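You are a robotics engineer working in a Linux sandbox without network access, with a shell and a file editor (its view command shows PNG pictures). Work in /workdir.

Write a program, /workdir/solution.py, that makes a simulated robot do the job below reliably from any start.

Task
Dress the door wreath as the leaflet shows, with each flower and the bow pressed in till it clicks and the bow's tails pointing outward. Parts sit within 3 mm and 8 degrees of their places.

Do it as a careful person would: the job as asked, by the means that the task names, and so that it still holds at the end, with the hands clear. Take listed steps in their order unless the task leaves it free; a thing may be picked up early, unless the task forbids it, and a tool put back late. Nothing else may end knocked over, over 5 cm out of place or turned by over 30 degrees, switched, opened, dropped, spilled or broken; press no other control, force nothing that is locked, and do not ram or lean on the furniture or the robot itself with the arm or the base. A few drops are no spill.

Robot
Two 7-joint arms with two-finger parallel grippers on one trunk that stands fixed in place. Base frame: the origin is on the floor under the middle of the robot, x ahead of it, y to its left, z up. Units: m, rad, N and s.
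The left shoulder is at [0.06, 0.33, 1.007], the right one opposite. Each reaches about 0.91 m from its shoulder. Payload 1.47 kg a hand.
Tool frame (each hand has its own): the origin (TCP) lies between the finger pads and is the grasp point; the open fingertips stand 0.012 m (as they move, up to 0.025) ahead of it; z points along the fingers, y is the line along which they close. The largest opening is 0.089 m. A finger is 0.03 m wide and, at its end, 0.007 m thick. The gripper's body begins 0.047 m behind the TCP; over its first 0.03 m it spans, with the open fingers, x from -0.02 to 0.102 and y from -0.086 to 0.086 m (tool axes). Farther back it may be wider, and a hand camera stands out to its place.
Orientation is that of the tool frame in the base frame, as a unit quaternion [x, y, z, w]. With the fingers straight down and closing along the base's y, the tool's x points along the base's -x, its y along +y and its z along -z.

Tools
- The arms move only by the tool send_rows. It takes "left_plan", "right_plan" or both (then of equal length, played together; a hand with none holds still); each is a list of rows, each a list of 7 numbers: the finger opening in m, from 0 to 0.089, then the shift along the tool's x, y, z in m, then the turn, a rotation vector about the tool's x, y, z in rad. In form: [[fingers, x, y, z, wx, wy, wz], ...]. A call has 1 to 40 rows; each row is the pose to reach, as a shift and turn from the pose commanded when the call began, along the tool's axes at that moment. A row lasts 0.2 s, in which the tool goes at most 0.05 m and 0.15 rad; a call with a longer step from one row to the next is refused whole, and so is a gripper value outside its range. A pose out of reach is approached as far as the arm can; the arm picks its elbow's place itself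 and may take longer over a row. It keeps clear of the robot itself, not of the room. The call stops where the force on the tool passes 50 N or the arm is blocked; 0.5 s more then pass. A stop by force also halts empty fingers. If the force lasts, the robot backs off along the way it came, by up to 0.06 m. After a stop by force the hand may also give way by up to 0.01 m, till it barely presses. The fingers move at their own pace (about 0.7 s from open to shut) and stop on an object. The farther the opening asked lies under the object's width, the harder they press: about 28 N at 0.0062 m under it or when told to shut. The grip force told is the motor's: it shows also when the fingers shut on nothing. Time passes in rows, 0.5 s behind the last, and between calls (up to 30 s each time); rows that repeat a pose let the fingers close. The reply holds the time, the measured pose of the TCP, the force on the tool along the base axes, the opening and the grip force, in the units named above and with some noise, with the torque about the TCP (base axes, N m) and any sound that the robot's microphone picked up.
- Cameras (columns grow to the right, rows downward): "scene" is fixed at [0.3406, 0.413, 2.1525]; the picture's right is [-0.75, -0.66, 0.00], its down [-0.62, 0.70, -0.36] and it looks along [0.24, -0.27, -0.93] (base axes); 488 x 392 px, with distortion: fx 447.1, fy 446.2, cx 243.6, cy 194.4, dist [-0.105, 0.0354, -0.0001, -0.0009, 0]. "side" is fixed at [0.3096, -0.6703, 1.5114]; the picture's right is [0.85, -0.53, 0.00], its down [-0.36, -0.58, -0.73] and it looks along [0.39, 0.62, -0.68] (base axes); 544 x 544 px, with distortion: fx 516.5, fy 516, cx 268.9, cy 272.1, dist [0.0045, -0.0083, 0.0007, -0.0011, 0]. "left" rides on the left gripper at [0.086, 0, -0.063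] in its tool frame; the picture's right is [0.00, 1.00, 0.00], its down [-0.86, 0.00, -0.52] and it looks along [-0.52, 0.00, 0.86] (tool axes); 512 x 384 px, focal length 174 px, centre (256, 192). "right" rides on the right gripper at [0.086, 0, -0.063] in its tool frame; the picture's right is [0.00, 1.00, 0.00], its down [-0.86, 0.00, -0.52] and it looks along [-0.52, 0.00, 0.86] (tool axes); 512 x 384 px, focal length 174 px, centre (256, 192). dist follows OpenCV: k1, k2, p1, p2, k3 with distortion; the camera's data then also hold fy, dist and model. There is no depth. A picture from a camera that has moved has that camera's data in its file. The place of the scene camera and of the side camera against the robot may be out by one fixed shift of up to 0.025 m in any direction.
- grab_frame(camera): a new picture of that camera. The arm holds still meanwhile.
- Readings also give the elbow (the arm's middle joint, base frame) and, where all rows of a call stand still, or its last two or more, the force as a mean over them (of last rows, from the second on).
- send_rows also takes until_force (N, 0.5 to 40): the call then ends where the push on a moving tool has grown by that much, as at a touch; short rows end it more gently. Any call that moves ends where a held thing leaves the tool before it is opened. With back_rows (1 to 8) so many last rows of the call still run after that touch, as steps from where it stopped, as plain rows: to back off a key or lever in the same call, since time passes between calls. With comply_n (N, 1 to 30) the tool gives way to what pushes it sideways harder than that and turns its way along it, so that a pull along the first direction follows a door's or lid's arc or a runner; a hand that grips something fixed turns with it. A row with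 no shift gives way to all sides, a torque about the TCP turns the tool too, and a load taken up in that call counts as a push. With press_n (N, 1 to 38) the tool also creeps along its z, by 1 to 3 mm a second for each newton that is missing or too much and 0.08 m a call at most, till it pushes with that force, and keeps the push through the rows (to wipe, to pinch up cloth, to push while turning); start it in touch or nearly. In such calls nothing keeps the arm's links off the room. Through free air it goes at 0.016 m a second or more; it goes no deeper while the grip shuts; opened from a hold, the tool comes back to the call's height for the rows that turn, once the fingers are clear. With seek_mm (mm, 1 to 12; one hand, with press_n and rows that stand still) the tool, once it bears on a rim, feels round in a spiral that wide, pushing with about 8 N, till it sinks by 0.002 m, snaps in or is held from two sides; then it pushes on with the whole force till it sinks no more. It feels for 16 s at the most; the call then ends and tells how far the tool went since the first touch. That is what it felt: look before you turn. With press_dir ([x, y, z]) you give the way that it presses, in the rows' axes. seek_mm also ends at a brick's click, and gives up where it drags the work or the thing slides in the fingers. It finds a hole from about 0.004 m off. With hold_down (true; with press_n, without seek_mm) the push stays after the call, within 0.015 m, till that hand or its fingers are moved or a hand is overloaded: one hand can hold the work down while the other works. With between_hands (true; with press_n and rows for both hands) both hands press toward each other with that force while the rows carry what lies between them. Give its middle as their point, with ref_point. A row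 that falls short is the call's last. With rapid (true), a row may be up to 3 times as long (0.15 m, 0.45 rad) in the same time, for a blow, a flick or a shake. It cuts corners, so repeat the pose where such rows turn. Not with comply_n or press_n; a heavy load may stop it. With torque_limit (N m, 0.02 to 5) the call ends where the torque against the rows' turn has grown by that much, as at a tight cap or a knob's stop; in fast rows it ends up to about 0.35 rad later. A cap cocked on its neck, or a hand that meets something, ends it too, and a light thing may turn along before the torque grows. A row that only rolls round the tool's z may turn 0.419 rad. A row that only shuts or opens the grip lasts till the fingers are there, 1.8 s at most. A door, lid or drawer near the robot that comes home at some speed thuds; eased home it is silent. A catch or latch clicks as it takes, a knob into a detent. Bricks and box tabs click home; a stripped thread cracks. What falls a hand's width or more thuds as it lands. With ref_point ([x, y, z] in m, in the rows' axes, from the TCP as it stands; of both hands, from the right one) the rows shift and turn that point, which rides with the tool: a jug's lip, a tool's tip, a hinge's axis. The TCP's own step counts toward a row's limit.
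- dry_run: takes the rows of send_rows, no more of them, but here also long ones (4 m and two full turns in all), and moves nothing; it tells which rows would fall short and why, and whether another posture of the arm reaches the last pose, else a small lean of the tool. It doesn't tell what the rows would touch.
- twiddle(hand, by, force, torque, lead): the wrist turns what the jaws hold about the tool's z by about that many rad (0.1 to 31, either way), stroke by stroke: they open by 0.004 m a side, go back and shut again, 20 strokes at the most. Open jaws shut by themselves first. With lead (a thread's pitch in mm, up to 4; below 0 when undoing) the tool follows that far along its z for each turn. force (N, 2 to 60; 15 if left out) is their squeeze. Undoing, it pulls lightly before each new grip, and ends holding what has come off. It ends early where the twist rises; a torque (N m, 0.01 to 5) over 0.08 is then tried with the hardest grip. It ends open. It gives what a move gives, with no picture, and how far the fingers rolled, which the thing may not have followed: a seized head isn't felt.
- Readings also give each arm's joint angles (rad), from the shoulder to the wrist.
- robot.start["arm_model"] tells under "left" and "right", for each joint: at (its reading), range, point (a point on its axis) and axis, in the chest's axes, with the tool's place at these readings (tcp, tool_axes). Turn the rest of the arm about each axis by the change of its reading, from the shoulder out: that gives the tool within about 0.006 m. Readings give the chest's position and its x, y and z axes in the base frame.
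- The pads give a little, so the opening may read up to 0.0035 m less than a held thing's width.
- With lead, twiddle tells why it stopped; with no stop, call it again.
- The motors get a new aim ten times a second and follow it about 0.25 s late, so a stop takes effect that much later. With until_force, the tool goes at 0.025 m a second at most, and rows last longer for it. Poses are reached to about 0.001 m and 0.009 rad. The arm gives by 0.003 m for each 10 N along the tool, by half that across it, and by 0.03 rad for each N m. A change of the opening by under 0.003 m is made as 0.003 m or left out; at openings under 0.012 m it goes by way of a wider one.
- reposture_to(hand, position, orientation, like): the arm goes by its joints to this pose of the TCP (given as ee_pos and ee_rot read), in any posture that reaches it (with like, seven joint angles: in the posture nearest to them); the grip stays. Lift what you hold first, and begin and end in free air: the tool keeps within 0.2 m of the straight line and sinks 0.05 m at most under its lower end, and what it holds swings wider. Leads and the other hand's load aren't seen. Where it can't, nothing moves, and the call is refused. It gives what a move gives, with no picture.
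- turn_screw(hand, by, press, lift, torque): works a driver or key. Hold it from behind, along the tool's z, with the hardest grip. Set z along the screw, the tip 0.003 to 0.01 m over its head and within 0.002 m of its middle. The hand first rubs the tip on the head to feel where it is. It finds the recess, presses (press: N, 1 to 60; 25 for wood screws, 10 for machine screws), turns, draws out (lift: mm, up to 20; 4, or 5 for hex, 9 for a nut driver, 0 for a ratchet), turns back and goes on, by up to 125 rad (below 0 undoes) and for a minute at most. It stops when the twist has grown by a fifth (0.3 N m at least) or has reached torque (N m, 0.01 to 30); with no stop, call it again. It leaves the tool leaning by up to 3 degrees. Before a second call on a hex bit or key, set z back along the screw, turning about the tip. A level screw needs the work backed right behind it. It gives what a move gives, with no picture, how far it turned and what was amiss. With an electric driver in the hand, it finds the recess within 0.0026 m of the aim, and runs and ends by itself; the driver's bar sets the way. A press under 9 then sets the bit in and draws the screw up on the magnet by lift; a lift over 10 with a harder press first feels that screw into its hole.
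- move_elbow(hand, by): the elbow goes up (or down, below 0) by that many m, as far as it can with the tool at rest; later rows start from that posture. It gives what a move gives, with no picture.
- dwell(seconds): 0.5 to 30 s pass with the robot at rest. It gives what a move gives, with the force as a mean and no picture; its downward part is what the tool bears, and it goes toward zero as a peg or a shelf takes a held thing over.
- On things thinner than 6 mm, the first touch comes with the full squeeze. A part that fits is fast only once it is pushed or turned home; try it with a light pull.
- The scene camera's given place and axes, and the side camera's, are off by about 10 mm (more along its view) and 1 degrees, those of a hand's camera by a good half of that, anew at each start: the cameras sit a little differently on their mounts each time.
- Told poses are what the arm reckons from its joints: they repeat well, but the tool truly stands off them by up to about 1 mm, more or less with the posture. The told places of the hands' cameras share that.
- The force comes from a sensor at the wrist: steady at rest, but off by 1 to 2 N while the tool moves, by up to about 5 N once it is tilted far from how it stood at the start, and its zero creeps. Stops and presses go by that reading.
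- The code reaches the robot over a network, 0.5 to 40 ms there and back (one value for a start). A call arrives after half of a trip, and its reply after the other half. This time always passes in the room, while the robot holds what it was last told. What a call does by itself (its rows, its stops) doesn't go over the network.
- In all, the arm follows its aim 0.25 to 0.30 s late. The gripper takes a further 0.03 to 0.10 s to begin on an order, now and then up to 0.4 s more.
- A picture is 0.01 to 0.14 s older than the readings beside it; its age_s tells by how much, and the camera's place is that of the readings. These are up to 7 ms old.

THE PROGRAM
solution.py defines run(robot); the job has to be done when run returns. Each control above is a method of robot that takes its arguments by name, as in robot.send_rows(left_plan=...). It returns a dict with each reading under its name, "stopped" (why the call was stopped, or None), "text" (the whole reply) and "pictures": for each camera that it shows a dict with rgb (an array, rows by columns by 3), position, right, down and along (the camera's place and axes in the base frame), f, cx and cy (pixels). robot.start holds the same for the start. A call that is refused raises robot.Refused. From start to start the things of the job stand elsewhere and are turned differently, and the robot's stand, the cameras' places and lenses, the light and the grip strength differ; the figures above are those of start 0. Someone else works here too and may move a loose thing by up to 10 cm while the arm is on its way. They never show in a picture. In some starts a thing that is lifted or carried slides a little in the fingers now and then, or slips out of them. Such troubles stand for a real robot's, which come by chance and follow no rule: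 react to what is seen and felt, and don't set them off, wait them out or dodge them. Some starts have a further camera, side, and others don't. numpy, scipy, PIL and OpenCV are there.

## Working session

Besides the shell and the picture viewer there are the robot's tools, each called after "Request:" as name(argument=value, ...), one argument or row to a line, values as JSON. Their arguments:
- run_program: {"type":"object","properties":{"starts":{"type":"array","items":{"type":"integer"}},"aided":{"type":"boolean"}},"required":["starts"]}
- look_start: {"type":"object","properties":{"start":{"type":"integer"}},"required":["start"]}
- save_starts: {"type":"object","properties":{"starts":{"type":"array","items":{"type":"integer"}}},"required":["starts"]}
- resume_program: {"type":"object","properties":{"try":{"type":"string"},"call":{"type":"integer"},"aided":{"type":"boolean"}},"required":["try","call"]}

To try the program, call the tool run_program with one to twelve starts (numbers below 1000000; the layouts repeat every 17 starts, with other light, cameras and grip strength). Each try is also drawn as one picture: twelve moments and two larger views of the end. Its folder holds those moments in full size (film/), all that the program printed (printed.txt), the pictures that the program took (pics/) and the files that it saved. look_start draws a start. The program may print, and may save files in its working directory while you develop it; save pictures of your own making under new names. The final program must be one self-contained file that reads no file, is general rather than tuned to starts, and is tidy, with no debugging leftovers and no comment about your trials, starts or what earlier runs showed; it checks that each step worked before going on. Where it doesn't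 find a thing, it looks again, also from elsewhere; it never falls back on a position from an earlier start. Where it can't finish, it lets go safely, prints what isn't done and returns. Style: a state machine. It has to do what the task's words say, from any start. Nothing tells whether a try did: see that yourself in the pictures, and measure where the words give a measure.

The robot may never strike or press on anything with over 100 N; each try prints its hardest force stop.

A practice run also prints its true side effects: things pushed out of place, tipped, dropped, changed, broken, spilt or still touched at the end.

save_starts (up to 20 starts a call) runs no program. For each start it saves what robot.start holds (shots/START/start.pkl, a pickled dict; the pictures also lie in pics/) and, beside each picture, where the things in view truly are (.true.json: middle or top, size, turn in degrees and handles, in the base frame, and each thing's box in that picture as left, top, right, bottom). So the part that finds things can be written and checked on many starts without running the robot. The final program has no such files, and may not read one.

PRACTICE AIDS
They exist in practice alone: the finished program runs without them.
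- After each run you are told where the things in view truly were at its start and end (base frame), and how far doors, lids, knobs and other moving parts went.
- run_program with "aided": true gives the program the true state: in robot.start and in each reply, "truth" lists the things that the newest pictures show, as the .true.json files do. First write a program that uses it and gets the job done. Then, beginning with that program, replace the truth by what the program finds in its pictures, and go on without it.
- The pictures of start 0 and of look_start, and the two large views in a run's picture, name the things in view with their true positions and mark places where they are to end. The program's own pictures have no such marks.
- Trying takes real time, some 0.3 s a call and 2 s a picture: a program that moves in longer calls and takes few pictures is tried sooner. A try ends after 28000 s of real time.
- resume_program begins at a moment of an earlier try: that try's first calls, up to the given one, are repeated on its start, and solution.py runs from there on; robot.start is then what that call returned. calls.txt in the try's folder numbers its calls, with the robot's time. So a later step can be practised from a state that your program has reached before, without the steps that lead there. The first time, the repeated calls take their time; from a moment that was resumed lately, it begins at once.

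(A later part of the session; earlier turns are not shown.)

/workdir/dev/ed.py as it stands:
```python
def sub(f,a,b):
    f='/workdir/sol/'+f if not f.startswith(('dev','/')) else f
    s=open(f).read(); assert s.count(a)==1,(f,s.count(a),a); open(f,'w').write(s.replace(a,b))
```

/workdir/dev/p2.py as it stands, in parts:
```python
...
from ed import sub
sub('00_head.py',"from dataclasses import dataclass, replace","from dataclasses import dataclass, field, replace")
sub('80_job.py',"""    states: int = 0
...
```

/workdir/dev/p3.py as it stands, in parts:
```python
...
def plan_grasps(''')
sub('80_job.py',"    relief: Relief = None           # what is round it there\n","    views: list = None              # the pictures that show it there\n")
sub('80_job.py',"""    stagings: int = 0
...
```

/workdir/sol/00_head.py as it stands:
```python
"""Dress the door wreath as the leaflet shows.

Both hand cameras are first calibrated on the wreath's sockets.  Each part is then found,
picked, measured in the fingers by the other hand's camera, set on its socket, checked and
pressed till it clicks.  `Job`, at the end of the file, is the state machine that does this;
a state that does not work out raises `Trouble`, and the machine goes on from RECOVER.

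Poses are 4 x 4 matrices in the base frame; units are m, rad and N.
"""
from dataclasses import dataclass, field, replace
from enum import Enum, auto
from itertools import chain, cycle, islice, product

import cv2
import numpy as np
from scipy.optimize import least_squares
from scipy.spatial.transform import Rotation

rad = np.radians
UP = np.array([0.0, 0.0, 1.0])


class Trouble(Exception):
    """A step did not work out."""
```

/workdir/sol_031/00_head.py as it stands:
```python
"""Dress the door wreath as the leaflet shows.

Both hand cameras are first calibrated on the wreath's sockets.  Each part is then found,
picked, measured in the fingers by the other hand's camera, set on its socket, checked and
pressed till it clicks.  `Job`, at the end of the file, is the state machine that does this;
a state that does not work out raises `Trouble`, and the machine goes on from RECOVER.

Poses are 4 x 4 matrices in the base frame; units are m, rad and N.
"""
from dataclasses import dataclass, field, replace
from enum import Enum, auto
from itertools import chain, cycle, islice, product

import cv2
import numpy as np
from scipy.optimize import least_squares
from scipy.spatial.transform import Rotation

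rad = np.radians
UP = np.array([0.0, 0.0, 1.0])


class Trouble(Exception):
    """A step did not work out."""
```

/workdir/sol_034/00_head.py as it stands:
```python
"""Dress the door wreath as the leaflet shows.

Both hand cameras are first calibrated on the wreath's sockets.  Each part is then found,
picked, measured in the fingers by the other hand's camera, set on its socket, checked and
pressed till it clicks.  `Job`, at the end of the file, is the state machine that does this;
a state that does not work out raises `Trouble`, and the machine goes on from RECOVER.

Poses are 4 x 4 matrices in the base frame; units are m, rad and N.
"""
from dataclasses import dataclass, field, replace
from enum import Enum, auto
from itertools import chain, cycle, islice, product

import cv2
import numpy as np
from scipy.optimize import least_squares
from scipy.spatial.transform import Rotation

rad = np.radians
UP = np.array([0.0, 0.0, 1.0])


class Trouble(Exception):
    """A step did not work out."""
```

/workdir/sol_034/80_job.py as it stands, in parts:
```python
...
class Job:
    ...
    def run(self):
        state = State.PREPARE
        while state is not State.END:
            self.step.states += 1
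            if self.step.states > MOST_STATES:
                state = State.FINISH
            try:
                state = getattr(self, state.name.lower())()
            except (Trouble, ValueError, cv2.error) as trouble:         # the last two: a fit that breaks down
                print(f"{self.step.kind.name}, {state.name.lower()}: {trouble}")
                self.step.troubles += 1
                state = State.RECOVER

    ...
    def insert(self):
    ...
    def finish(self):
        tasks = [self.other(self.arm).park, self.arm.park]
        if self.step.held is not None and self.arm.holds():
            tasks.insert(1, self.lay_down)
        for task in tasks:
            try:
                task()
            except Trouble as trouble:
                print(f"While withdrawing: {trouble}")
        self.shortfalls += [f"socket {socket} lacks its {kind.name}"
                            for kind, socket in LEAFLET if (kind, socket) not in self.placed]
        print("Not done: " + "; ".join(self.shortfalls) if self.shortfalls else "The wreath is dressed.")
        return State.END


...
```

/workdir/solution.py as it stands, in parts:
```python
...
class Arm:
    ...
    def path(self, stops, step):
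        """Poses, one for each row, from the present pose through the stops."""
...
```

View /workdir/v/end034.png

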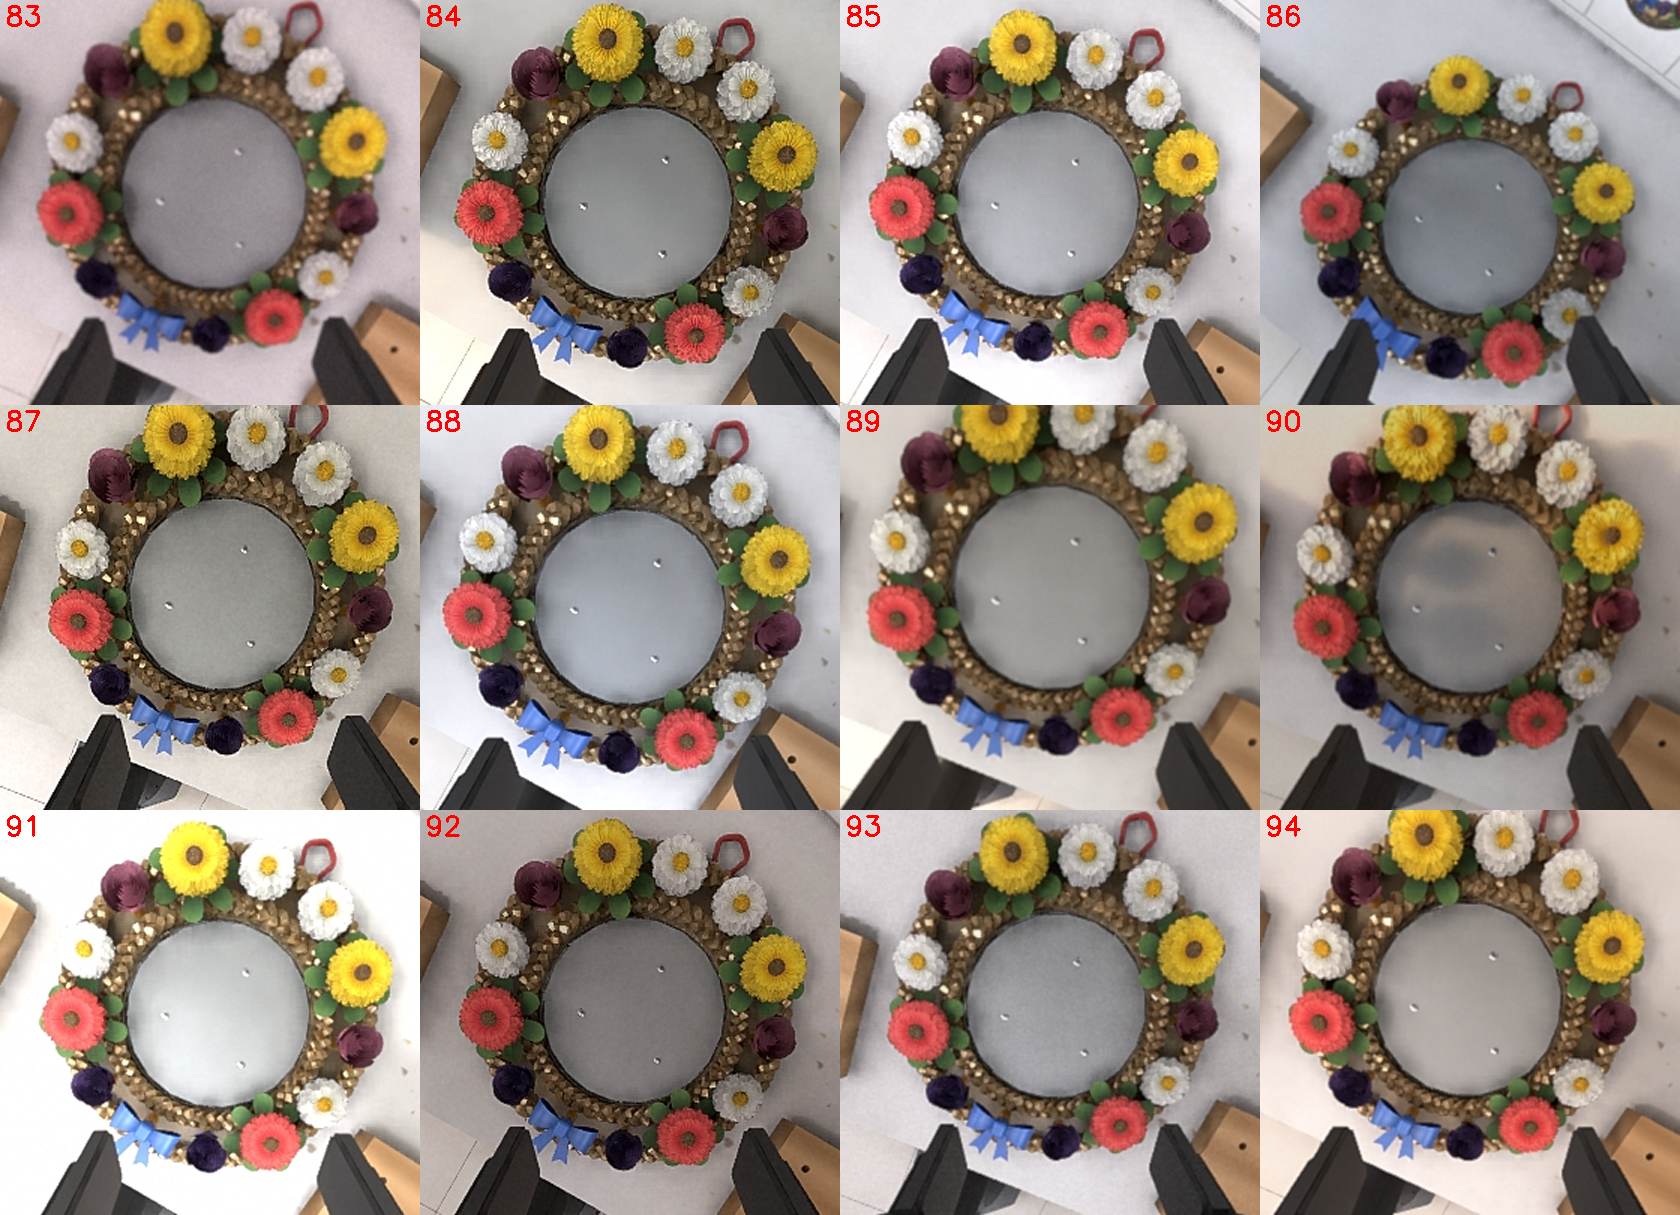

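```bash
cd /workdir && cat > dev/measure.py <<'E'
import sys, numpy as np
from scipy.optimize import least_squares
# each line: start, bow yaw, then x y (mm) of the listed flowers, bow first
for line in sys.stdin:
    v = list(map(float, line.split())); s, yaw, p = int(v[0]), v[1], np.reshape(v[2:], (-1, 2))
    step = 2*np.pi/13; c0 = np.array([680, p[0, 1]])
    k = np.round(np.arctan2(*(p-c0).T[::-1])/step-0.5)
    p = p.copy()
    def res(x):
        a = x[2]+(k+0.5)*step
        r = np.r_[x[3], [120]*(len(p)-1)]       # the bow's middle lies off its stem
        return (x[:2]+r[:, None]*np.c_[np.cos(a), np.sin(a)]-p).ravel()
    f = least_squares(res, [*c0, 0, 129])
    print(s, 'sockets', len(set(k % 13)), 'worst %.1f mm' % np.hypot(*f.fun.reshape(-1, 2).T).max(),
          'wreath turn %.1f' % np.degrees(f.x[2]), 'bow off %.1f deg' % (yaw+90-np.degrees(f.x[2])))
E
python dev/measure.py <<'E'
83 -88 548 0 574 -55 611 99 796 31 723 -111 770 -78 665 120 666 -118 769 81 722 114 797 -27 613 -98
84 -89 548 50 574 -6 611 149 664 170 723 -61 770 -28 796 80 666 -68 769 131 721 163 796 23 612 -48
85 -90 548 52 573 -4 613 151 667 170 722 -61 769 -29 797 79 796 21 771 130 724 163 665 -68 611 -47
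86 -91 548 151 574 95 611 250 665 270 723 39 770 71 796 180 796 122 769 231 722 263 666 32 612 52
87 -91 548 -47 572 -103 613 50 797 -23 720 -162 768 -131 667 70 663 -168 771 29 724 62 796 -80 610 -147
88 -91 548 52 574 -4 612 151 666 171 722 -61 770 -28 797 80 665 -68 770 131 723 164 796 22 611 -47
89 -90 548 -48 573 -104 612 50 666 70 722 -161 769 -129 797 -21 796 -78 770 30 723 63 665 -168 611 -147
90 -90 548 -49 574 -104 612 50 797 -20 722 -161 770 -128 666 70 796 -78 770 31 723 63 665 -168 612 -148
91 -90 548 51 573 -5 612 150 666 170 722 -61 769 -29 796 79 665 -68 770 130 723 163 796 22 611 -48
92 -90 548 50 573 -5 612 149 665 170 722 -62 769 -29 796 79 796 22 770 130 722 163 665 -69 611 -48
93 -91 548 -46 573 -102 615 51 669 70 720 -162 768 -131 798 -23 663 -168 772 28 726 62 796 -81 610 -146
94 -89 548 -1 574 -56 611 99 664 120 724 -111 771 -78 796 31 667 -119 769 81 721 113 797 -27 613 -99
E
python - <<'E'
import sys; sys.path.insert(0,'dev')
from ed import sub
sub('00_head.py','''    """A step did not work out."""
''','''    """A step did not work out."""


SETBACKS = (Trouble, ValueError, cv2.error)         # the last two: a fit that breaks down
''')
sub('80_job.py','except (Trouble, ValueError, cv2.error) as trouble:         # the last two: a fit that breaks down','except SETBACKS as trouble:')
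sub('80_job.py','''            except Trouble as trouble:
                print(f"While withdrawing''','''            except SETBACKS as trouble:
                print(f"While withdrawing''')
E
cat sol/*.py > solution.py && diff <(cat sol_034/*.py) solution.py; awk 'length>120' solution.py; python -c "import solution" && echo ok
```

```text
83 sockets 12 worst 0.6 mm wreath turn 0.4 bow off 1.6 deg
84 sockets 12 worst 0.5 mm wreath turn 0.4 bow off 0.6 deg
85 sockets 12 worst 0.6 mm wreath turn -0.5 bow off 0.5 deg
86 sockets 12 worst 0.7 mm wreath turn 0.2 bow off -1.2 deg
87 sockets 12 worst 0.6 mm wreath turn -1.0 bow off 0.0 deg
88 sockets 12 worst 0.6 mm wreath turn -0.2 bow off -0.8 deg
89 sockets 12 worst 0.5 mm wreath turn -0.3 bow off 0.3 deg
90 sockets 12 worst 0.6 mm wreath turn -0.1 bow off 0.1 deg
91 sockets 12 worst 0.5 mm wreath turn -0.2 bow off 0.2 deg
92 sockets 12 worst 0.6 mm wreath turn -0.1 bow off 0.1 deg
93 sockets 12 worst 0.5 mm wreath turn -1.4 bow off 0.4 deg
94 sockets 12 worst 0.5 mm wreath turn 0.6 bow off 0.4 deg
26a27,29
> SETBACKS = (Trouble, ValueError, cv2.error)         # the last two: a fit that breaks down
> 
> 
1280c1283
<             except (Trouble, ValueError, cv2.error) as trouble:         # the last two: a fit that breaks down
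---
>             except SETBACKS as trouble:
1755c1758
<             except Trouble as trouble:
---
>             except SETBACKS as trouble:
ok
```

Request:
run_program(
  starts=[74,95,96,97,98,99,100,101,102,103,104,105],
)

```text
start 74: the program ran to its end; ended at 1677 s after 1207 calls; force stops 0; side effects: none; picture: runs/035_start74/film.png
truly, at the start (base frame, m): leaf collar middle [0.726, 0.413, 0.745], turned -98.0 degrees; leaf collar middle [0.778, 0.273, 0.745], turned -140.0 degrees; leaf collar middle [0.82, -0.17, 0.745], turned 58.0 degrees; leaf collar middle [0.884, -0.383, 0.745], turned -7.0 degrees; blue ribbon bow middle [0.755, -0.476, 0.759], turned -23.0 degrees; purple paper rose middle [0.558, -0.403, 0.752], turned -61.0 degrees; red paper gerbera middle [0.56, 0.422, 0.762], turned -90.0 degrees; white paper daisy middle [0.633, 0.52, 0.758], turned -44.0 degrees; pink paper rose middle [0.764, -0.276, 0.752], turned -32.0 degrees; yellow paper gerbera middle [0.522, -0.289, 0.761], turned 144.0 degrees; white paper daisy middle [0.56, 0.278, 0.762], turned -90.0 degrees; white paper daisy middle [0.627, -0.429, 0.758], turned 5.0 degrees; yellow paper gerbera middle [0.636, 0.422, 0.762], turned -90.0 degrees; pink paper rose middle [0.522, 0.508, 0.752], turned 153.0 degrees; white paper daisy middle [0.507, -0.173, 0.758], turned -66.0 degrees; red paper gerbera middle [0.635, -0.241, 0.762], turned -89.0 degrees
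truly, at the end (base frame, m): leaf collar middle [0.613, 0.151, 0.766], turned -130.0 degrees; leaf collar middle [0.771, 0.13, 0.766], turned -153.0 degrees; leaf collar middle [0.769, -0.029, 0.766], turned 70.0 degrees; leaf collar middle [0.612, -0.047, 0.766], turned 27.0 degrees; blue ribbon bow middle [0.548, 0.052, 0.767], turned -90.0 degrees; purple paper rose middle [0.574, -0.004, 0.77], turned 71.0 degrees; red paper gerbera middle [0.613, 0.15, 0.77], turned -118.0 degrees; white paper daisy middle [0.667, 0.17, 0.766], turned -69.0 degrees; pink paper rose middle [0.722, -0.062, 0.77], turned -93.0 degrees; yellow paper gerbera middle [0.77, -0.03, 0.77], turned 177.0 degrees; white paper daisy middle [0.797, 0.078, 0.766], turned -96.0 degrees; white paper daisy middle [0.665, -0.068, 0.766], turned 31.0 degrees; yellow paper gerbera middle [0.771, 0.129, 0.77], turned -121.0 degrees; pink paper rose middle [0.724, 0.163, 0.77], turned 168.0 degrees; white paper daisy middle [0.797, 0.021, 0.766], turned -41.0 degrees; red paper gerbera middle [0.611, -0.047, 0.77], turned -76.0 degrees
daisy, pick: the fingers met something on the way down
bow, measure: stopped in row 5 (right hand): the held thing left the tool; the commanded pose is now the measured one
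The wreath is dressed.

start 95: the program ran to its end; ended at 1643 s after 1192 calls; force stops 0; side effects: none; picture: runs/035_start95/film.png
truly, at the start (base frame, m): leaf collar middle [0.839, 0.379, 0.745], turned -6.0 degrees; leaf collar middle [0.786, 0.266, 0.745], turned -68.0 degrees; leaf collar middle [0.745, -0.165, 0.745], turned -26.0 degrees; leaf collar middle [0.745, -0.265, 0.745], turned 4.0 degrees; blue ribbon bow middle [0.723, -0.355, 0.763], turned -90.0 degrees; purple paper rose middle [0.909, -0.354, 0.752], turned 73.0 degrees; red paper gerbera middle [0.652, 0.531, 0.758], turned -84.0 degrees; white paper daisy middle [0.516, 0.487, 0.758], turned -101.0 degrees; pink paper rose middle [0.598, -0.417, 0.752], turned 175.0 degrees; yellow paper gerbera middle [0.516, -0.268, 0.762], turned -54.0 degrees; white paper daisy middle [0.509, 0.253, 0.758], turned -39.0 degrees; white paper daisy middle [0.725, -0.472, 0.758], turned 15.0 degrees; yellow paper gerbera middle [0.636, 0.422, 0.762], turned -90.0 degrees; pink paper rose middle [0.742, 0.495, 0.752], turned 16.0 degrees; white paper daisy middle [0.549, -0.172, 0.762], turned -88.0 degrees; red paper gerbera middle [0.628, -0.242, 0.762], turned -88.0 degrees
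truly, at the end (base frame, m): leaf collar middle [0.612, 0.15, 0.766], turned -26.0 degrees; leaf collar middle [0.77, 0.131, 0.766], turned -82.0 degrees; leaf collar middle [0.611, -0.047, 0.766], turned -6.0 degrees; leaf collar middle [0.77, -0.028, 0.766], turned 19.0 degrees; blue ribbon bow middle [0.548, 0.051, 0.767], turned -89.0 degrees; purple paper rose middle [0.574, -0.004, 0.77], turned -146.0 degrees; red paper gerbera middle [0.612, 0.15, 0.77], turned -119.0 degrees; white paper daisy middle [0.666, 0.17, 0.766], turned -105.0 degrees; pink paper rose middle [0.723, -0.061, 0.77], turned -161.0 degrees; yellow paper gerbera middle [0.77, -0.028, 0.77], turned -25.0 degrees; white paper daisy middle [0.797, 0.08, 0.766], turned -74.0 degrees; white paper daisy middle [0.665, -0.068, 0.766], turned 37.0 degrees; yellow paper gerbera middle [0.77, 0.131, 0.77], turned -122.0 degrees; pink paper rose middle [0.723, 0.163, 0.77], turned 82.0 degrees; white paper daisy middle [0.797, 0.022, 0.766], turned -81.0 degrees; red paper gerbera middle [0.612, -0.047, 0.77], turned -73.0 degrees
yellow gerbera, insert: it has slid in the fingers on the way
purple rose, pick: the left arm fell short
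purple rose, measure: stopped in row 20 (right hand): the held thing left the tool; the commanded pose is now the measured one
bow, insert: it has slid in the fingers on the way
The wreath is dressed.

start 96: the program ran to its end; ended at 1607 s after 1144 calls; force stops 0; side effects: none; picture: runs/035_start96/film.png
truly, at the start (base frame, m): leaf collar middle [0.736, 0.39, 0.745], turned 91.0 degrees; leaf collar middle [0.747, 0.276, 0.745], turned -85.0 degrees; leaf collar middle [0.825, -0.174, 0.745], turned -3.0 degrees; leaf collar middle [0.852, -0.359, 0.745], turned -43.0 degrees; blue ribbon bow middle [0.559, -0.421, 0.759], turned 24.0 degrees; purple paper rose middle [0.564, -0.236, 0.766], turned -87.0 degrees; red paper gerbera middle [0.505, 0.458, 0.758], turned 119.0 degrees; white paper daisy middle [0.636, 0.35, 0.762], turned -90.0 degrees; pink paper rose middle [0.848, -0.267, 0.752], turned 1.0 degrees; yellow paper gerbera middle [0.521, -0.307, 0.758], turned 36.0 degrees; white paper daisy middle [0.485, 0.32, 0.758], turned -31.0 degrees; white paper daisy middle [0.636, -0.16, 0.762], turned -87.0 degrees; yellow paper gerbera middle [0.625, 0.502, 0.758], turned -105.0 degrees; pink paper rose middle [0.759, 0.519, 0.752], turned 75.0 degrees; white paper daisy middle [0.511, -0.177, 0.758], turned 35.0 degrees; red paper gerbera middle [0.651, -0.43, 0.758], turned 72.0 degrees
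truly, at the end (base frame, m): leaf collar middle [0.771, 0.129, 0.766], turned 73.0 degrees; leaf collar middle [0.613, 0.15, 0.766], turned -99.0 degrees; leaf collar middle [0.611, -0.048, 0.766], turned 15.0 degrees; leaf collar middle [0.77, -0.03, 0.766], turned -11.0 degrees; blue ribbon bow middle [0.548, 0.051, 0.767], turned -89.0 degrees; purple paper rose middle [0.574, -0.005, 0.77], turned -112.0 degrees; red paper gerbera middle [0.613, 0.149, 0.77], turned 93.0 degrees; white paper daisy middle [0.667, 0.169, 0.766], turned -104.0 degrees; pink paper rose middle [0.722, -0.062, 0.77], turned -113.0 degrees; yellow paper gerbera middle [0.77, -0.03, 0.77], turned 53.0 degrees; white paper daisy middle [0.797, 0.078, 0.766], turned -76.0 degrees; white paper daisy middle [0.665, -0.069, 0.766], turned -84.0 degrees; yellow paper gerbera middle [0.771, 0.129, 0.77], turned -135.0 degrees; pink paper rose middle [0.724, 0.162, 0.77], turned 164.0 degrees; white paper daisy middle [0.797, 0.02, 0.766], turned 61.0 degrees; red paper gerbera middle [0.611, -0.048, 0.77], turned 106.0 degrees
The wreath is dressed.

start 97: the program ran to its end; ended at 1543 s after 1128 calls; force stops 0; side effects: none; picture: runs/035_start97/film.png
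truly, at the start (base frame, m): leaf collar middle [0.834, 0.369, 0.745], turned 58.0 degrees; leaf collar middle [0.874, 0.229, 0.745], turned -176.0 degrees; leaf collar middle [0.745, -0.215, 0.745], turned -26.0 degrees; leaf collar middle [0.758, -0.323, 0.745], turned 15.0 degrees; blue ribbon bow middle [0.819, -0.447, 0.759], turned 160.0 degrees; purple paper rose middle [0.635, -0.45, 0.752], turned 160.0 degrees; red paper gerbera middle [0.548, 0.37, 0.762], turned -89.0 degrees; white paper daisy middle [0.794, 0.471, 0.758], turned -150.0 degrees; pink paper rose middle [0.655, -0.538, 0.752], turned -149.0 degrees; yellow paper gerbera middle [0.56, -0.372, 0.762], turned -90.0 degrees; white paper daisy middle [0.505, 0.292, 0.758], turned 84.0 degrees; white paper daisy middle [0.636, -0.228, 0.762], turned -90.0 degrees; yellow paper gerbera middle [0.706, 0.346, 0.758], turned 8.0 degrees; pink paper rose middle [0.607, 0.188, 0.766], turned -106.0 degrees; white paper daisy middle [0.51, -0.235, 0.753], turned 92.0 degrees; red paper gerbera middle [0.567, -0.51, 0.758], turned 14.0 degrees
truly, at the end (base frame, m): leaf collar middle [0.771, 0.08, 0.766], turned 34.0 degrees; leaf collar middle [0.612, 0.1, 0.766], turned 168.0 degrees; leaf collar middle [0.769, -0.08, 0.766], turned -13.0 degrees; leaf collar middle [0.611, -0.098, 0.766], turned 30.0 degrees; blue ribbon bow middle [0.548, 0.002, 0.767], turned -91.0 degrees; purple paper rose middle [0.573, -0.054, 0.77], turned 168.0 degrees; red paper gerbera middle [0.612, 0.1, 0.77], turned -116.0 degrees; white paper daisy middle [0.666, 0.12, 0.766], turned -173.0 degrees; pink paper rose middle [0.721, -0.112, 0.77], turned -163.0 degrees; yellow paper gerbera middle [0.769,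 -0.08, 0.77], turned -62.0 degrees; white paper daisy middle [0.796, 0.028, 0.766], turned 37.0 degrees; white paper daisy middle [0.796, -0.029, 0.766], turned -75.0 degrees; yellow paper gerbera middle [0.77, 0.079, 0.77], turned -13.0 degrees; pink paper rose middle [0.723, 0.113, 0.77], turned -36.0 degrees; white paper daisy middle [0.664, -0.118, 0.766], turned 105.0 degrees; red paper gerbera middle [0.611, -0.097, 0.77], turned 59.0 degrees
bow, pick: the fingers did not get hold of it
bow, measure: it is not clear how it sits in the fingers
The wreath is dressed.

start 98: the program ran to its end; ended at 1639 s after 1184 calls; force stops 0; side effects: none; picture: runs/035_start98/film.png
truly, at the start (base frame, m): leaf collar middle [0.882, 0.251, 0.745], turned 34.0 degrees; leaf collar middle [0.75, 0.163, 0.745], turned -173.0 degrees; leaf collar middle [0.745, -0.265, 0.745], turned -26.0 degrees; leaf collar middle [0.729, -0.373, 0.745], turned 2.0 degrees; blue ribbon bow middle [0.755, -0.555, 0.759], turned -94.0 degrees; purple paper rose middle [0.49, -0.055, 0.752], turned 104.0 degrees; red paper gerbera middle [0.757, 0.434, 0.758], turned 39.0 degrees; white paper daisy middle [0.636, 0.25, 0.762], turned -90.0 degrees; pink paper rose middle [0.639, -0.418, 0.766], turned -87.0 degrees; yellow paper gerbera middle [0.563, -0.422, 0.762], turned -87.0 degrees; white paper daisy middle [0.493, 0.179, 0.758], turned -47.0 degrees; white paper daisy middle [0.523, -0.358, 0.762], turned -7.0 degrees; yellow paper gerbera middle [0.644, 0.426, 0.758], turned 79.0 degrees; pink paper rose middle [0.703, 0.295, 0.752], turned 85.0 degrees; white paper daisy middle [0.643, -0.549, 0.758], turned 69.0 degrees; red paper gerbera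 middle [0.52, -0.287, 0.762], turned -164.0 degrees
truly, at the end (base frame, m): leaf collar middle [0.77, 0.03, 0.766], turned 10.0 degrees; leaf collar middle [0.612, 0.051, 0.766], turned 170.0 degrees; leaf collar middle [0.611, -0.147, 0.766], turned -18.0 degrees; leaf collar middle [0.769, -0.129, 0.766], turned 18.0 degrees; blue ribbon bow middle [0.548, -0.048, 0.767], turned -89.0 degrees; purple paper rose middle [0.573, -0.104, 0.77], turned 172.0 degrees; red paper gerbera middle [0.613, 0.05, 0.77], turned 3.0 degrees; white paper daisy middle [0.666, 0.07, 0.766], turned -92.0 degrees; pink paper rose middle [0.722, -0.161, 0.77], turned -64.0 degrees; yellow paper gerbera middle [0.769, -0.129, 0.77], turned -60.0 degrees; white paper daisy middle [0.797, -0.021, 0.766], turned -73.0 degrees; white paper daisy middle [0.796, -0.078, 0.766], turned -137.0 degrees; yellow paper gerbera middle [0.77, 0.03, 0.77], turned 50.0 degrees; pink paper rose middle [0.723, 0.063, 0.77], turned 172.0 degrees; white paper daisy middle [0.665, -0.168, 0.766], turned 101.0 degrees; red paper gerbera middle [0.611, -0.147, 0.77], turned -146.0 degrees
collar, insert: the right arm fell short
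bow, insert: it has slid in the fingers on the way
The wreath is dressed.

start 99: the program ran to its end; ended at 1599 s after 1163 calls; force stops 0; side effects: none; picture: runs/035_start99/film.png
truly, at the start (base frame, m): leaf collar middle [0.744, 0.359, 0.745], turned 25.0 degrees; leaf collar middle [0.745, 0.173, 0.745], turned -176.0 degrees; leaf collar middle [0.776, -0.272, 0.745], turned -27.0 degrees; leaf collar middle [0.914, -0.298, 0.745], turned 45.0 degrees; blue ribbon bow middle [0.682, -0.556, 0.759], turned 11.0 degrees; purple paper rose middle [0.521, -0.517, 0.752], turned 178.0 degrees; red paper gerbera middle [0.513, 0.274, 0.758], turned -13.0 degrees; white paper daisy middle [0.849, 0.241, 0.758], turned -167.0 degrees; pink paper rose middle [0.813, -0.596, 0.752], turned -24.0 degrees; yellow paper gerbera middle [0.54, -0.403, 0.762], turned -97.0 degrees; white paper daisy middle [0.692, 0.25, 0.753], turned -57.0 degrees; white paper daisy middle [0.727, -0.363, 0.758], turned 8.0 degrees; yellow paper gerbera middle [0.55, 0.396, 0.758], turned -75.0 degrees; pink paper rose middle [0.695, 0.467, 0.752], turned -105.0 degrees; white paper daisy middle [0.556, -0.26, 0.762], turned -97.0 degrees; red paper gerbera middle [0.623, -0.341, 0.762], turned -97.0 degrees
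truly, at the end (base frame, m): leaf collar middle [0.612, 0.049, 0.766], turned -4.0 degrees; leaf collar middle [0.77, 0.031, 0.766], turned 176.0 degrees; leaf collar middle [0.612, -0.147, 0.766], turned -17.0 degrees; leaf collar middle [0.769, -0.128, 0.766], turned 57.0 degrees; blue ribbon bow middle [0.548, -0.049, 0.767], turned -90.0 degrees; purple paper rose middle [0.573, -0.105, 0.77], turned 178.0 degrees; red paper gerbera middle [0.612, 0.05, 0.77], turned -28.0 degrees; white paper daisy middle [0.796, -0.021, 0.766], turned -78.0 degrees; pink paper rose middle [0.722, -0.161, 0.77], turned -105.0 degrees; yellow paper gerbera middle [0.769, -0.129, 0.77], turned -68.0 degrees; white paper daisy middle [0.666, 0.07, 0.766], turned -34.0 degrees; white paper daisy middle [0.665, -0.168, 0.766], turned 21.0 degrees; yellow paper gerbera middle [0.77, 0.03, 0.77], turned -154.0 degrees; pink paper rose middle [0.723, 0.063, 0.77], turned 161.0 degrees; white paper daisy middle [0.796, -0.078, 0.766], turned -80.0 degrees; red paper gerbera middle [0.611, -0.148, 0.77], turned -82.0 degrees
pink rose, insert: it has slid in the fingers on the way
The wreath is dressed.

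start 100: the program ran to its end; ended at 1643 s after 1177 calls; force stops 0; side effects: none; picture: runs/035_start100/film.png
truly, at the start (base frame, m): leaf collar middle [0.865, 0.27, 0.745], turned -37.0 degrees; leaf collar middle [0.741, 0.259, 0.745], turned -86.0 degrees; leaf collar middle [0.745, -0.215, 0.745], turned -26.0 degrees; leaf collar middle [0.739, -0.318, 0.745], turned 4.0 degrees; blue ribbon bow middle [0.737, -0.517, 0.759], turned -169.0 degrees; purple paper rose middle [0.507, -0.274, 0.752], turned 73.0 degrees; red paper gerbera middle [0.646, 0.454, 0.758], turned 105.0 degrees; white paper daisy middle [0.748, 0.419, 0.758], turned -47.0 degrees; pink paper rose middle [0.836, -0.417, 0.752], turned -172.0 degrees; yellow paper gerbera middle [0.56, -0.372, 0.762], turned -90.0 degrees; white paper daisy middle [0.507, 0.192, 0.753], turned -78.0 degrees; white paper daisy middle [0.577, -0.489, 0.758], turned 131.0 degrees; yellow paper gerbera middle [0.636, 0.372, 0.762], turned -90.0 degrees; pink paper rose middle [0.49, 0.266, 0.752], turned -160.0 degrees; white paper daisy middle [0.56, -0.228, 0.762], turned -90.0 degrees; red paper gerbera middle [0.636, -0.3, 0.762], turned -90.0 degrees
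truly, at the end (base frame, m): leaf collar middle [0.769, 0.081, 0.766], turned -51.0 degrees; leaf collar middle [0.611, 0.099, 0.766], turned -97.0 degrees; leaf collar middle [0.612, -0.097, 0.766], turned -16.0 degrees; leaf collar middle [0.769, -0.079, 0.766], turned 18.0 degrees; blue ribbon bow middle [0.548, 0.001, 0.767], turned -89.0 degrees; purple paper rose middle [0.574, -0.054, 0.77], turned 163.0 degrees; red paper gerbera middle [0.612, 0.1, 0.77], turned 69.0 degrees; white paper daisy middle [0.797, 0.03, 0.766], turned -105.0 degrees; pink paper rose middle [0.722, -0.111, 0.77], turned -155.0 degrees; yellow paper gerbera middle [0.77, -0.078, 0.77], turned -62.0 degrees; white paper daisy middle [0.666, 0.12, 0.766], turned -97.0 degrees; white paper daisy middle [0.665, -0.118, 0.766], turned 167.0 degrees; yellow paper gerbera middle [0.77, 0.081, 0.77], turned -110.0 degrees; pink paper rose middle [0.723, 0.113, 0.77], turned 86.0 degrees; white paper daisy middle [0.796, -0.028, 0.766], turned -75.0 degrees; red paper gerbera middle [0.612, -0.097, 0.77], turned -75.0 degrees
bow, insert: it has slid in the fingers on the way
The wreath is dressed.

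start 101: the program ran to its end; ended at 1592 s after 1155 calls; force stops 0; side effects: none; picture: runs/035_start101/film.png
truly, at the start (base frame, m): leaf collar middle [0.891, 0.399, 0.745], turned -107.0 degrees; leaf collar middle [0.818, 0.284, 0.745], turned 103.0 degrees; leaf collar middle [0.745, -0.165, 0.745], turned -26.0 degrees; leaf collar middle [0.741, -0.272, 0.745], turned 9.0 degrees; blue ribbon bow middle [0.609, -0.436, 0.759], turned -152.0 degrees; purple paper rose middle [0.529, -0.426, 0.752], turned -104.0 degrees; red paper gerbera middle [0.533, 0.371, 0.758], turned -61.0 degrees; white paper daisy middle [0.627, 0.513, 0.758], turned 85.0 degrees; pink paper rose middle [0.848, -0.212, 0.752], turned -92.0 degrees; yellow paper gerbera middle [0.564, -0.309, 0.762], turned -89.0 degrees; white paper daisy middle [0.58, 0.273, 0.762], turned -88.0 degrees; white paper daisy middle [0.761, -0.474, 0.758], turned 47.0 degrees; yellow paper gerbera middle [0.652, 0.419, 0.762], turned -88.0 degrees; pink paper rose middle [0.529, 0.501, 0.752], turned -171.0 degrees; white paper daisy middle [0.509, -0.215, 0.758], turned 74.0 degrees; red paper gerbera middle [0.643, -0.355, 0.758], turned 127.0 degrees
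truly, at the end (base frame, m): leaf collar middle [0.612, 0.15, 0.766], turned -128.0 degrees; leaf collar middle [0.77, 0.131, 0.766], turned 95.0 degrees; leaf collar middle [0.611, -0.047, 0.766], turned -15.0 degrees; leaf collar middle [0.769, -0.029, 0.766], turned 27.0 degrees; blue ribbon bow middle [0.548, 0.051, 0.767], turned -89.0 degrees; purple paper rose middle [0.573, -0.004, 0.77], turned 170.0 degrees; red paper gerbera middle [0.612, 0.15, 0.77], turned -87.0 degrees; white paper daisy middle [0.666, 0.17, 0.766], turned 52.0 degrees; pink paper rose middle [0.722, -0.061, 0.77], turned -146.0 degrees; yellow paper gerbera middle [0.77, -0.029, 0.77], turned -61.0 degrees; white paper daisy middle [0.796, 0.079, 0.766], turned -131.0 degrees; white paper daisy middle [0.665, -0.068, 0.766], turned 66.0 degrees; yellow paper gerbera middle [0.77, 0.13, 0.77], turned -118.0 degrees; pink paper rose middle [0.723, 0.163, 0.77], turned 164.0 degrees; white paper daisy middle [0.796, 0.022, 0.766], turned 100.0 degrees; red paper gerbera middle [0.611, -0.048, 0.77], turned -128.0 degrees
pink rose, insert: it has slid in the fingers on the way
bow, insert: it has slid in the fingers on the way
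The wreath is dressed.

start 102: the program ran to its end; ended at 1552 s after 1135 calls; force stops 0; side effects: none; picture: runs/035_start102/film.png
truly, at the start (base frame, m): leaf collar middle [0.744, 0.395, 0.745], turned -174.0 degrees; leaf collar middle [0.805, 0.279, 0.745], turned 67.0 degrees; leaf collar middle [0.745, -0.165, 0.745], turned -25.0 degrees; leaf collar middle [0.745, -0.265, 0.745], turned 5.0 degrees; blue ribbon bow middle [0.857, -0.39, 0.759], turned -55.0 degrees; purple paper rose middle [0.495, -0.253, 0.752], turned -128.0 degrees; red paper gerbera middle [0.652, 0.537, 0.758], turned 166.0 degrees; white paper daisy middle [0.636, 0.35, 0.762], turned -90.0 degrees; pink paper rose middle [0.636, -0.322, 0.766], turned -90.0 degrees; yellow paper gerbera middle [0.688, -0.473, 0.758], turned -115.0 degrees; white paper daisy middle [0.512, 0.248, 0.758], turned 43.0 degrees; white paper daisy middle [0.636, -0.178, 0.762], turned -90.0 degrees; yellow paper gerbera middle [0.86, 0.48, 0.758], turned 69.0 degrees; pink paper rose middle [0.591, 0.24, 0.766], turned 72.0 degrees; white paper daisy middle [0.517, -0.145, 0.758], turned 72.0 degrees; red paper gerbera middle [0.556, -0.376, 0.758], turned -77.0 degrees
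truly, at the end (base frame, m): leaf collar middle [0.612, 0.149, 0.766], turned 159.0 degrees; leaf collar middle [0.77, 0.13, 0.766], turned 54.0 degrees; leaf collar middle [0.611, -0.049, 0.766], turned -15.0 degrees; leaf collar middle [0.77, -0.03, 0.766], turned 19.0 degrees; blue ribbon bow middle [0.548, 0.051, 0.767], turned -91.0 degrees; purple paper rose middle [0.573, -0.005, 0.77], turned -169.0 degrees; red paper gerbera middle [0.612, 0.15, 0.77], turned 129.0 degrees; white paper daisy middle [0.666, 0.17, 0.766], turned -103.0 degrees; pink paper rose middle [0.722, -0.062, 0.77], turned -63.0 degrees; yellow paper gerbera middle [0.769, -0.03, 0.77], turned -77.0 degrees; white paper daisy middle [0.797, 0.078, 0.766], turned 5.0 degrees; white paper daisy middle [0.665, -0.069, 0.766], turned -85.0 degrees; yellow paper gerbera middle [0.77, 0.129, 0.77], turned 38.0 degrees; pink paper rose middle [0.723, 0.162, 0.77], turned 69.0 degrees; white paper daisy middle [0.796, 0.021, 0.766], turned 118.0 degrees; red paper gerbera middle [0.611, -0.048, 0.77], turned -111.0 degrees
The wreath is dressed.

start 103: the program ran to its end; ended at 1645 s after 1203 calls; force stops 0; side effects: none; picture: runs/035_start103/film.png
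truly, at the start (base frame, m): leaf collar middle [0.745, 0.468, 0.745], turned -179.0 degrees; leaf collar middle [0.778, 0.373, 0.745], turned -3.0 degrees; leaf collar middle [0.745, -0.065, 0.745], turned -26.0 degrees; leaf collar middle [0.729, -0.169, 0.745], turned -3.0 degrees; blue ribbon bow middle [0.62, -0.383, 0.759], turned 25.0 degrees; purple paper rose middle [0.54, -0.341, 0.752], turned 38.0 degrees; red paper gerbera middle [0.669, 0.639, 0.758], turned 76.0 degrees; white paper daisy middle [0.835, 0.474, 0.758], turned -58.0 degrees; pink paper rose middle [0.857, -0.099, 0.752], turned -63.0 degrees; yellow paper gerbera middle [0.544, -0.211, 0.762], turned -91.0 degrees; white paper daisy middle [0.631, 0.326, 0.753], turned 104.0 degrees; white paper daisy middle [0.621, -0.068, 0.762], turned -91.0 degrees; yellow paper gerbera middle [0.636, 0.522, 0.762], turned -90.0 degrees; pink paper rose middle [0.576, 0.326, 0.752], turned 5.0 degrees; white paper daisy middle [0.545, -0.067, 0.762], turned -91.0 degrees; red paper gerbera middle [0.621, -0.14, 0.762], turned -91.0 degrees
truly, at the end (base frame, m): leaf collar middle [0.611, 0.249, 0.766], turned 161.0 degrees; leaf collar middle [0.768, 0.231, 0.766], turned -17.0 degrees; leaf collar middle [0.771, 0.072, 0.766], turned -5.0 degrees; leaf collar middle [0.613, 0.051, 0.766], turned 23.0 degrees; blue ribbon bow middle [0.548, 0.149, 0.767], turned -90.0 degrees; purple paper rose middle [0.574, 0.094, 0.77], turned 90.0 degrees; red paper gerbera middle [0.61, 0.249, 0.77], turned 39.0 degrees; white paper daisy middle [0.664, 0.27, 0.766], turned -78.0 degrees; pink paper rose middle [0.724, 0.039, 0.77], turned -60.0 degrees; yellow paper gerbera middle [0.77, 0.072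, 0.77], turned -97.0 degrees; white paper daisy middle [0.796, 0.181, 0.766], turned 137.0 degrees; white paper daisy middle [0.797, 0.123, 0.766], turned -84.0 degrees; yellow paper gerbera middle [0.769, 0.231, 0.77], turned -112.0 degrees; pink paper rose middle [0.721, 0.263, 0.77], turned 114.0 degrees; white paper daisy middle [0.667, 0.032, 0.766], turned -107.0 degrees; red paper gerbera middle [0.613, 0.051, 0.77], turned -73.0 degrees
pink rose, pick: the fingers met something on the way down
pink rose, insert: it has slid in the fingers at the socket
bow, measure: stopped in row 6 (right hand): the held thing left the tool; the commanded pose is now the measured one
The wreath is dressed.

start 104: the program ran to its end; ended at 1615 s after 1208 calls; force stops 0; side effects: none; picture: runs/035_start104/film.png
truly, at the start (base frame, m): leaf collar middle [0.784, 0.291, 0.745], turned -16.0 degrees; leaf collar middle [0.829, 0.166, 0.745], turned -166.0 degrees; leaf collar middle [0.738, -0.265, 0.745], turned -21.0 degrees; leaf collar middle [0.736, -0.373, 0.745], turned 7.0 degrees; blue ribbon bow middle [0.82, -0.552, 0.759], turned 68.0 degrees; purple paper rose middle [0.616, -0.563, 0.752], turned 143.0 degrees; red paper gerbera middle [0.507, 0.286, 0.758], turned -104.0 degrees; white paper daisy middle [0.636, 0.25, 0.762], turned -90.0 degrees; pink paper rose middle [0.864, -0.267, 0.752], turned 20.0 degrees; yellow paper gerbera middle [0.56, -0.422, 0.762], turned -90.0 degrees; white paper daisy middle [0.658, 0.14, 0.762], turned -31.0 degrees; white paper daisy middle [0.518, -0.234, 0.758], turned 94.0 degrees; yellow paper gerbera middle [0.661, 0.367, 0.758], turned 14.0 degrees; pink paper rose middle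 [0.641, 0.435, 0.752], turned -5.0 degrees; white paper daisy middle [0.548, -0.53, 0.758], turned -26.0 degrees; red paper gerbera middle [0.636, -0.35, 0.762], turned -90.0 degrees
truly, at the end (base frame, m): leaf collar middle [0.611, 0.049, 0.766], turned -36.0 degrees; leaf collar middle [0.77, 0.03, 0.766], turned -173.0 degrees; leaf collar middle [0.769, -0.128, 0.766], turned -13.0 degrees; leaf collar middle [0.611, -0.148, 0.766], turned 26.0 degrees; blue ribbon bow middle [0.548, -0.049, 0.767], turned -91.0 degrees; purple paper rose middle [0.574, -0.105, 0.77], turned 155.0 degrees; red paper gerbera middle [0.612, 0.05, 0.77], turned -131.0 degrees; white paper daisy middle [0.796, -0.02, 0.766], turned -124.0 degrees; pink paper rose middle [0.722, -0.161, 0.77], turned 69.0 degrees; yellow paper gerbera middle [0.77, -0.129, 0.77], turned -61.0 degrees; white paper daisy middle [0.665, 0.07, 0.766], turned 75.0 degrees; white paper daisy middle [0.796, -0.078, 0.766], turned 146.0 degrees; yellow paper gerbera middle [0.77, 0.03, 0.77], turned -64.0 degrees; pink paper rose middle [0.722, 0.063, 0.77], turned 108.0 degrees; white paper daisy middle [0.665, -0.168, 0.766], turned 9.0 degrees; red paper gerbera middle [0.612, -0.148, 0.77], turned -75.0 degrees
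collar, pick: it is no longer where it was seen
pink rose, measure: the left arm cannot reach there
purple rose, measure: stopped in row 7 (right hand): the held thing left the tool; the commanded pose is now the measured one
daisy, inspect: the close pictures do not show it
The wreath is dressed.

start 105: the program ran to its end; ended at 1614 s after 1182 calls; force stops 0; side effects: none; picture: runs/035_start105/film.png
truly, at the start (base frame, m): leaf collar middle [0.754, 0.376, 0.745], turned -174.0 degrees; leaf collar middle [0.761, 0.262, 0.745], turned 67.0 degrees; leaf collar middle [0.761, -0.181, 0.745], turned 116.0 degrees; leaf collar middle [0.852, -0.369, 0.745], turned 165.0 degrees; blue ribbon bow middle [0.604, -0.447, 0.759], turned -44.0 degrees; purple paper rose middle [0.53, -0.413, 0.752], turned -11.0 degrees; red paper gerbera middle [0.56, 0.422, 0.762], turned -90.0 degrees; white paper daisy middle [0.751, 0.525, 0.758], turned 95.0 degrees; pink paper rose middle [0.835, -0.286, 0.752], turned -138.0 degrees; yellow paper gerbera middle [0.566, -0.293, 0.762], turned -89.0 degrees; white paper daisy middle [0.507, 0.273, 0.758], turned 2.0 degrees; white paper daisy middle [0.815, -0.479, 0.758], turned 79.0 degrees; yellow paper gerbera middle [0.636, 0.422, 0.762], turned -90.0 degrees; pink paper rose middle [0.602, 0.522, 0.752], turned -3.0 degrees; white paper daisy middle [0.529, -0.194, 0.762], turned -108.0 degrees; red paper gerbera middle [0.642, -0.22, 0.762], turned -89.0 degrees
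truly, at the end (base frame, m): leaf collar middle [0.614, 0.15, 0.766], turned 157.0 degrees; leaf collar middle [0.772, 0.128, 0.766], turned 53.0 degrees; leaf collar middle [0.768, -0.03, 0.766], turned 134.0 degrees; leaf collar middle [0.611, -0.047, 0.766], turned -158.0 degrees; blue ribbon bow middle [0.548, 0.053, 0.767], turned -92.0 degrees; purple paper rose middle [0.573, -0.004, 0.77], turned 76.0 degrees; red paper gerbera middle [0.614, 0.15, 0.77], turned -118.0 degrees; white paper daisy middle [0.668, 0.17, 0.766], turned 59.0 degrees; pink paper rose middle [0.721, -0.063, 0.77], turned -180.0 degrees; yellow paper gerbera middle [0.769, -0.031, 0.77], turned -75.0 degrees; white paper daisy middle [0.797, 0.077, 0.766], turned -46.0 degrees; white paper daisy middle [0.664, -0.069, 0.766], turned 83.0 degrees; yellow paper gerbera middle [0.772, 0.128, 0.77], turned -121.0 degrees; pink paper rose middle [0.725, 0.162, 0.77], turned 90.0 degrees; white paper daisy middle [0.796, 0.02, 0.766], turned 149.0 degrees; red paper gerbera middle [0.611, -0.047, 0.77], turned -77.0 degrees
The wreath is dressed.
```

```bash
cd /workdir && python dev/measure.py <<'E'
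74 -90 548 52 574 -4 613 150 667 170 722 -62 770 -30 797 78 665 -68 771 129 724 163 797 21 611 -47
95 -89 548 51 574 -4 612 150 666 170 723 -61 770 -28 797 80 665 -68 770 131 723 163 797 22 612 -47
96 -89 548 51 574 -5 613 149 667 169 722 -62 770 -30 797 78 665 -69 771 129 724 162 797 20 611 -48
97 -91 548 2 573 -54 612 100 666 120 721 -112 769 -80 796 28 796 -29 770 79 723 113 664 -118 611 -97
98 -89 548 -48 573 -104 613 50 666 70 722 -161 769 -129 797 -21 796 -78 770 30 723 63 665 -168 611 -147
99 -90 548 -49 573 -105 612 50 796 -21 722 -161 769 -129 666 70 665 -168 770 30 723 63 796 -78 611 -148
100 -89 548 1 574 -54 612 100 797 30 722 -111 770 -78 666 120 665 -118 770 81 723 113 796 -28 612 -97
101 -89 548 51 573 -4 612 150 666 170 722 -61 770 -29 796 79 665 -68 770 130 723 163 796 22 611 -48
102 -91 548 51 573 -5 612 150 666 170 722 -62 769 -30 797 78 665 -69 770 129 723 162 796 21 611 -48
103 -90 548 149 574 94 610 249 664 270 724 39 770 72 796 181 797 123 769 231 721 263 667 32 613 51
104 -91 548 -49 574 -105 612 50 796 -20 722 -161 770 -129 665 70 796 -78 770 30 722 63 665 -168 612 -148
105 -92 548 53 573 -4 614 150 668 170 721 -63 769 -31 797 77 664 -69 772 128 725 162 796 20 611 -47
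E
python - <<'E'
import glob,cv2,numpy as np
ims=[]
for s in [74,*range(95,106)]:
    f=sorted(glob.glob(f'runs/035_start{s}/pics/*.png'), key=lambda p:int(p.split('/')[-1].split('_')[0]))[-1]
    im=cv2.imread(f)[10:290,116:396]
    im=cv2.resize(im,None,fx=1.3,fy=1.3,interpolation=cv2.INTER_CUBIC)
    cv2.putText(im,str(s),(5,25),0,0.9,(0,0,255),2)
    ims.append(im)
cv2.imwrite('v/end035.png',np.vstack([np.hstack(ims[i:i+4]) for i in (0,4,8)]))
E
cmp solution.py runs/035_start105/solution.py && echo same
```

```text
74 sockets 12 worst 0.5 mm wreath turn -0.5 bow off 0.5 deg
95 sockets 12 worst 0.7 mm wreath turn -0.1 bow off 1.1 deg
96 sockets 12 worst 0.6 mm wreath turn -0.4 bow off 1.4 deg
97 sockets 12 worst 0.6 mm wreath turn -0.5 bow off -0.5 deg
98 sockets 12 worst 0.7 mm wreath turn -0.3 bow off 1.3 deg
99 sockets 12 worst 0.5 mm wreath turn -0.2 bow off 0.2 deg
100 sockets 12 worst 0.6 mm wreath turn -0.1 bow off 1.1 deg
101 sockets 12 worst 0.7 mm wreath turn -0.2 bow off 1.2 deg
102 sockets 12 worst 0.6 mm wreath turn -0.3 bow off -0.7 deg
103 sockets 12 worst 0.6 mm wreath turn 0.7 bow off -0.7 deg
104 sockets 12 worst 0.6 mm wreath turn -0.0 bow off -1.0 deg
105 sockets 12 worst 0.6 mm wreath turn -1.0 bow off -1.0 deg
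same
```

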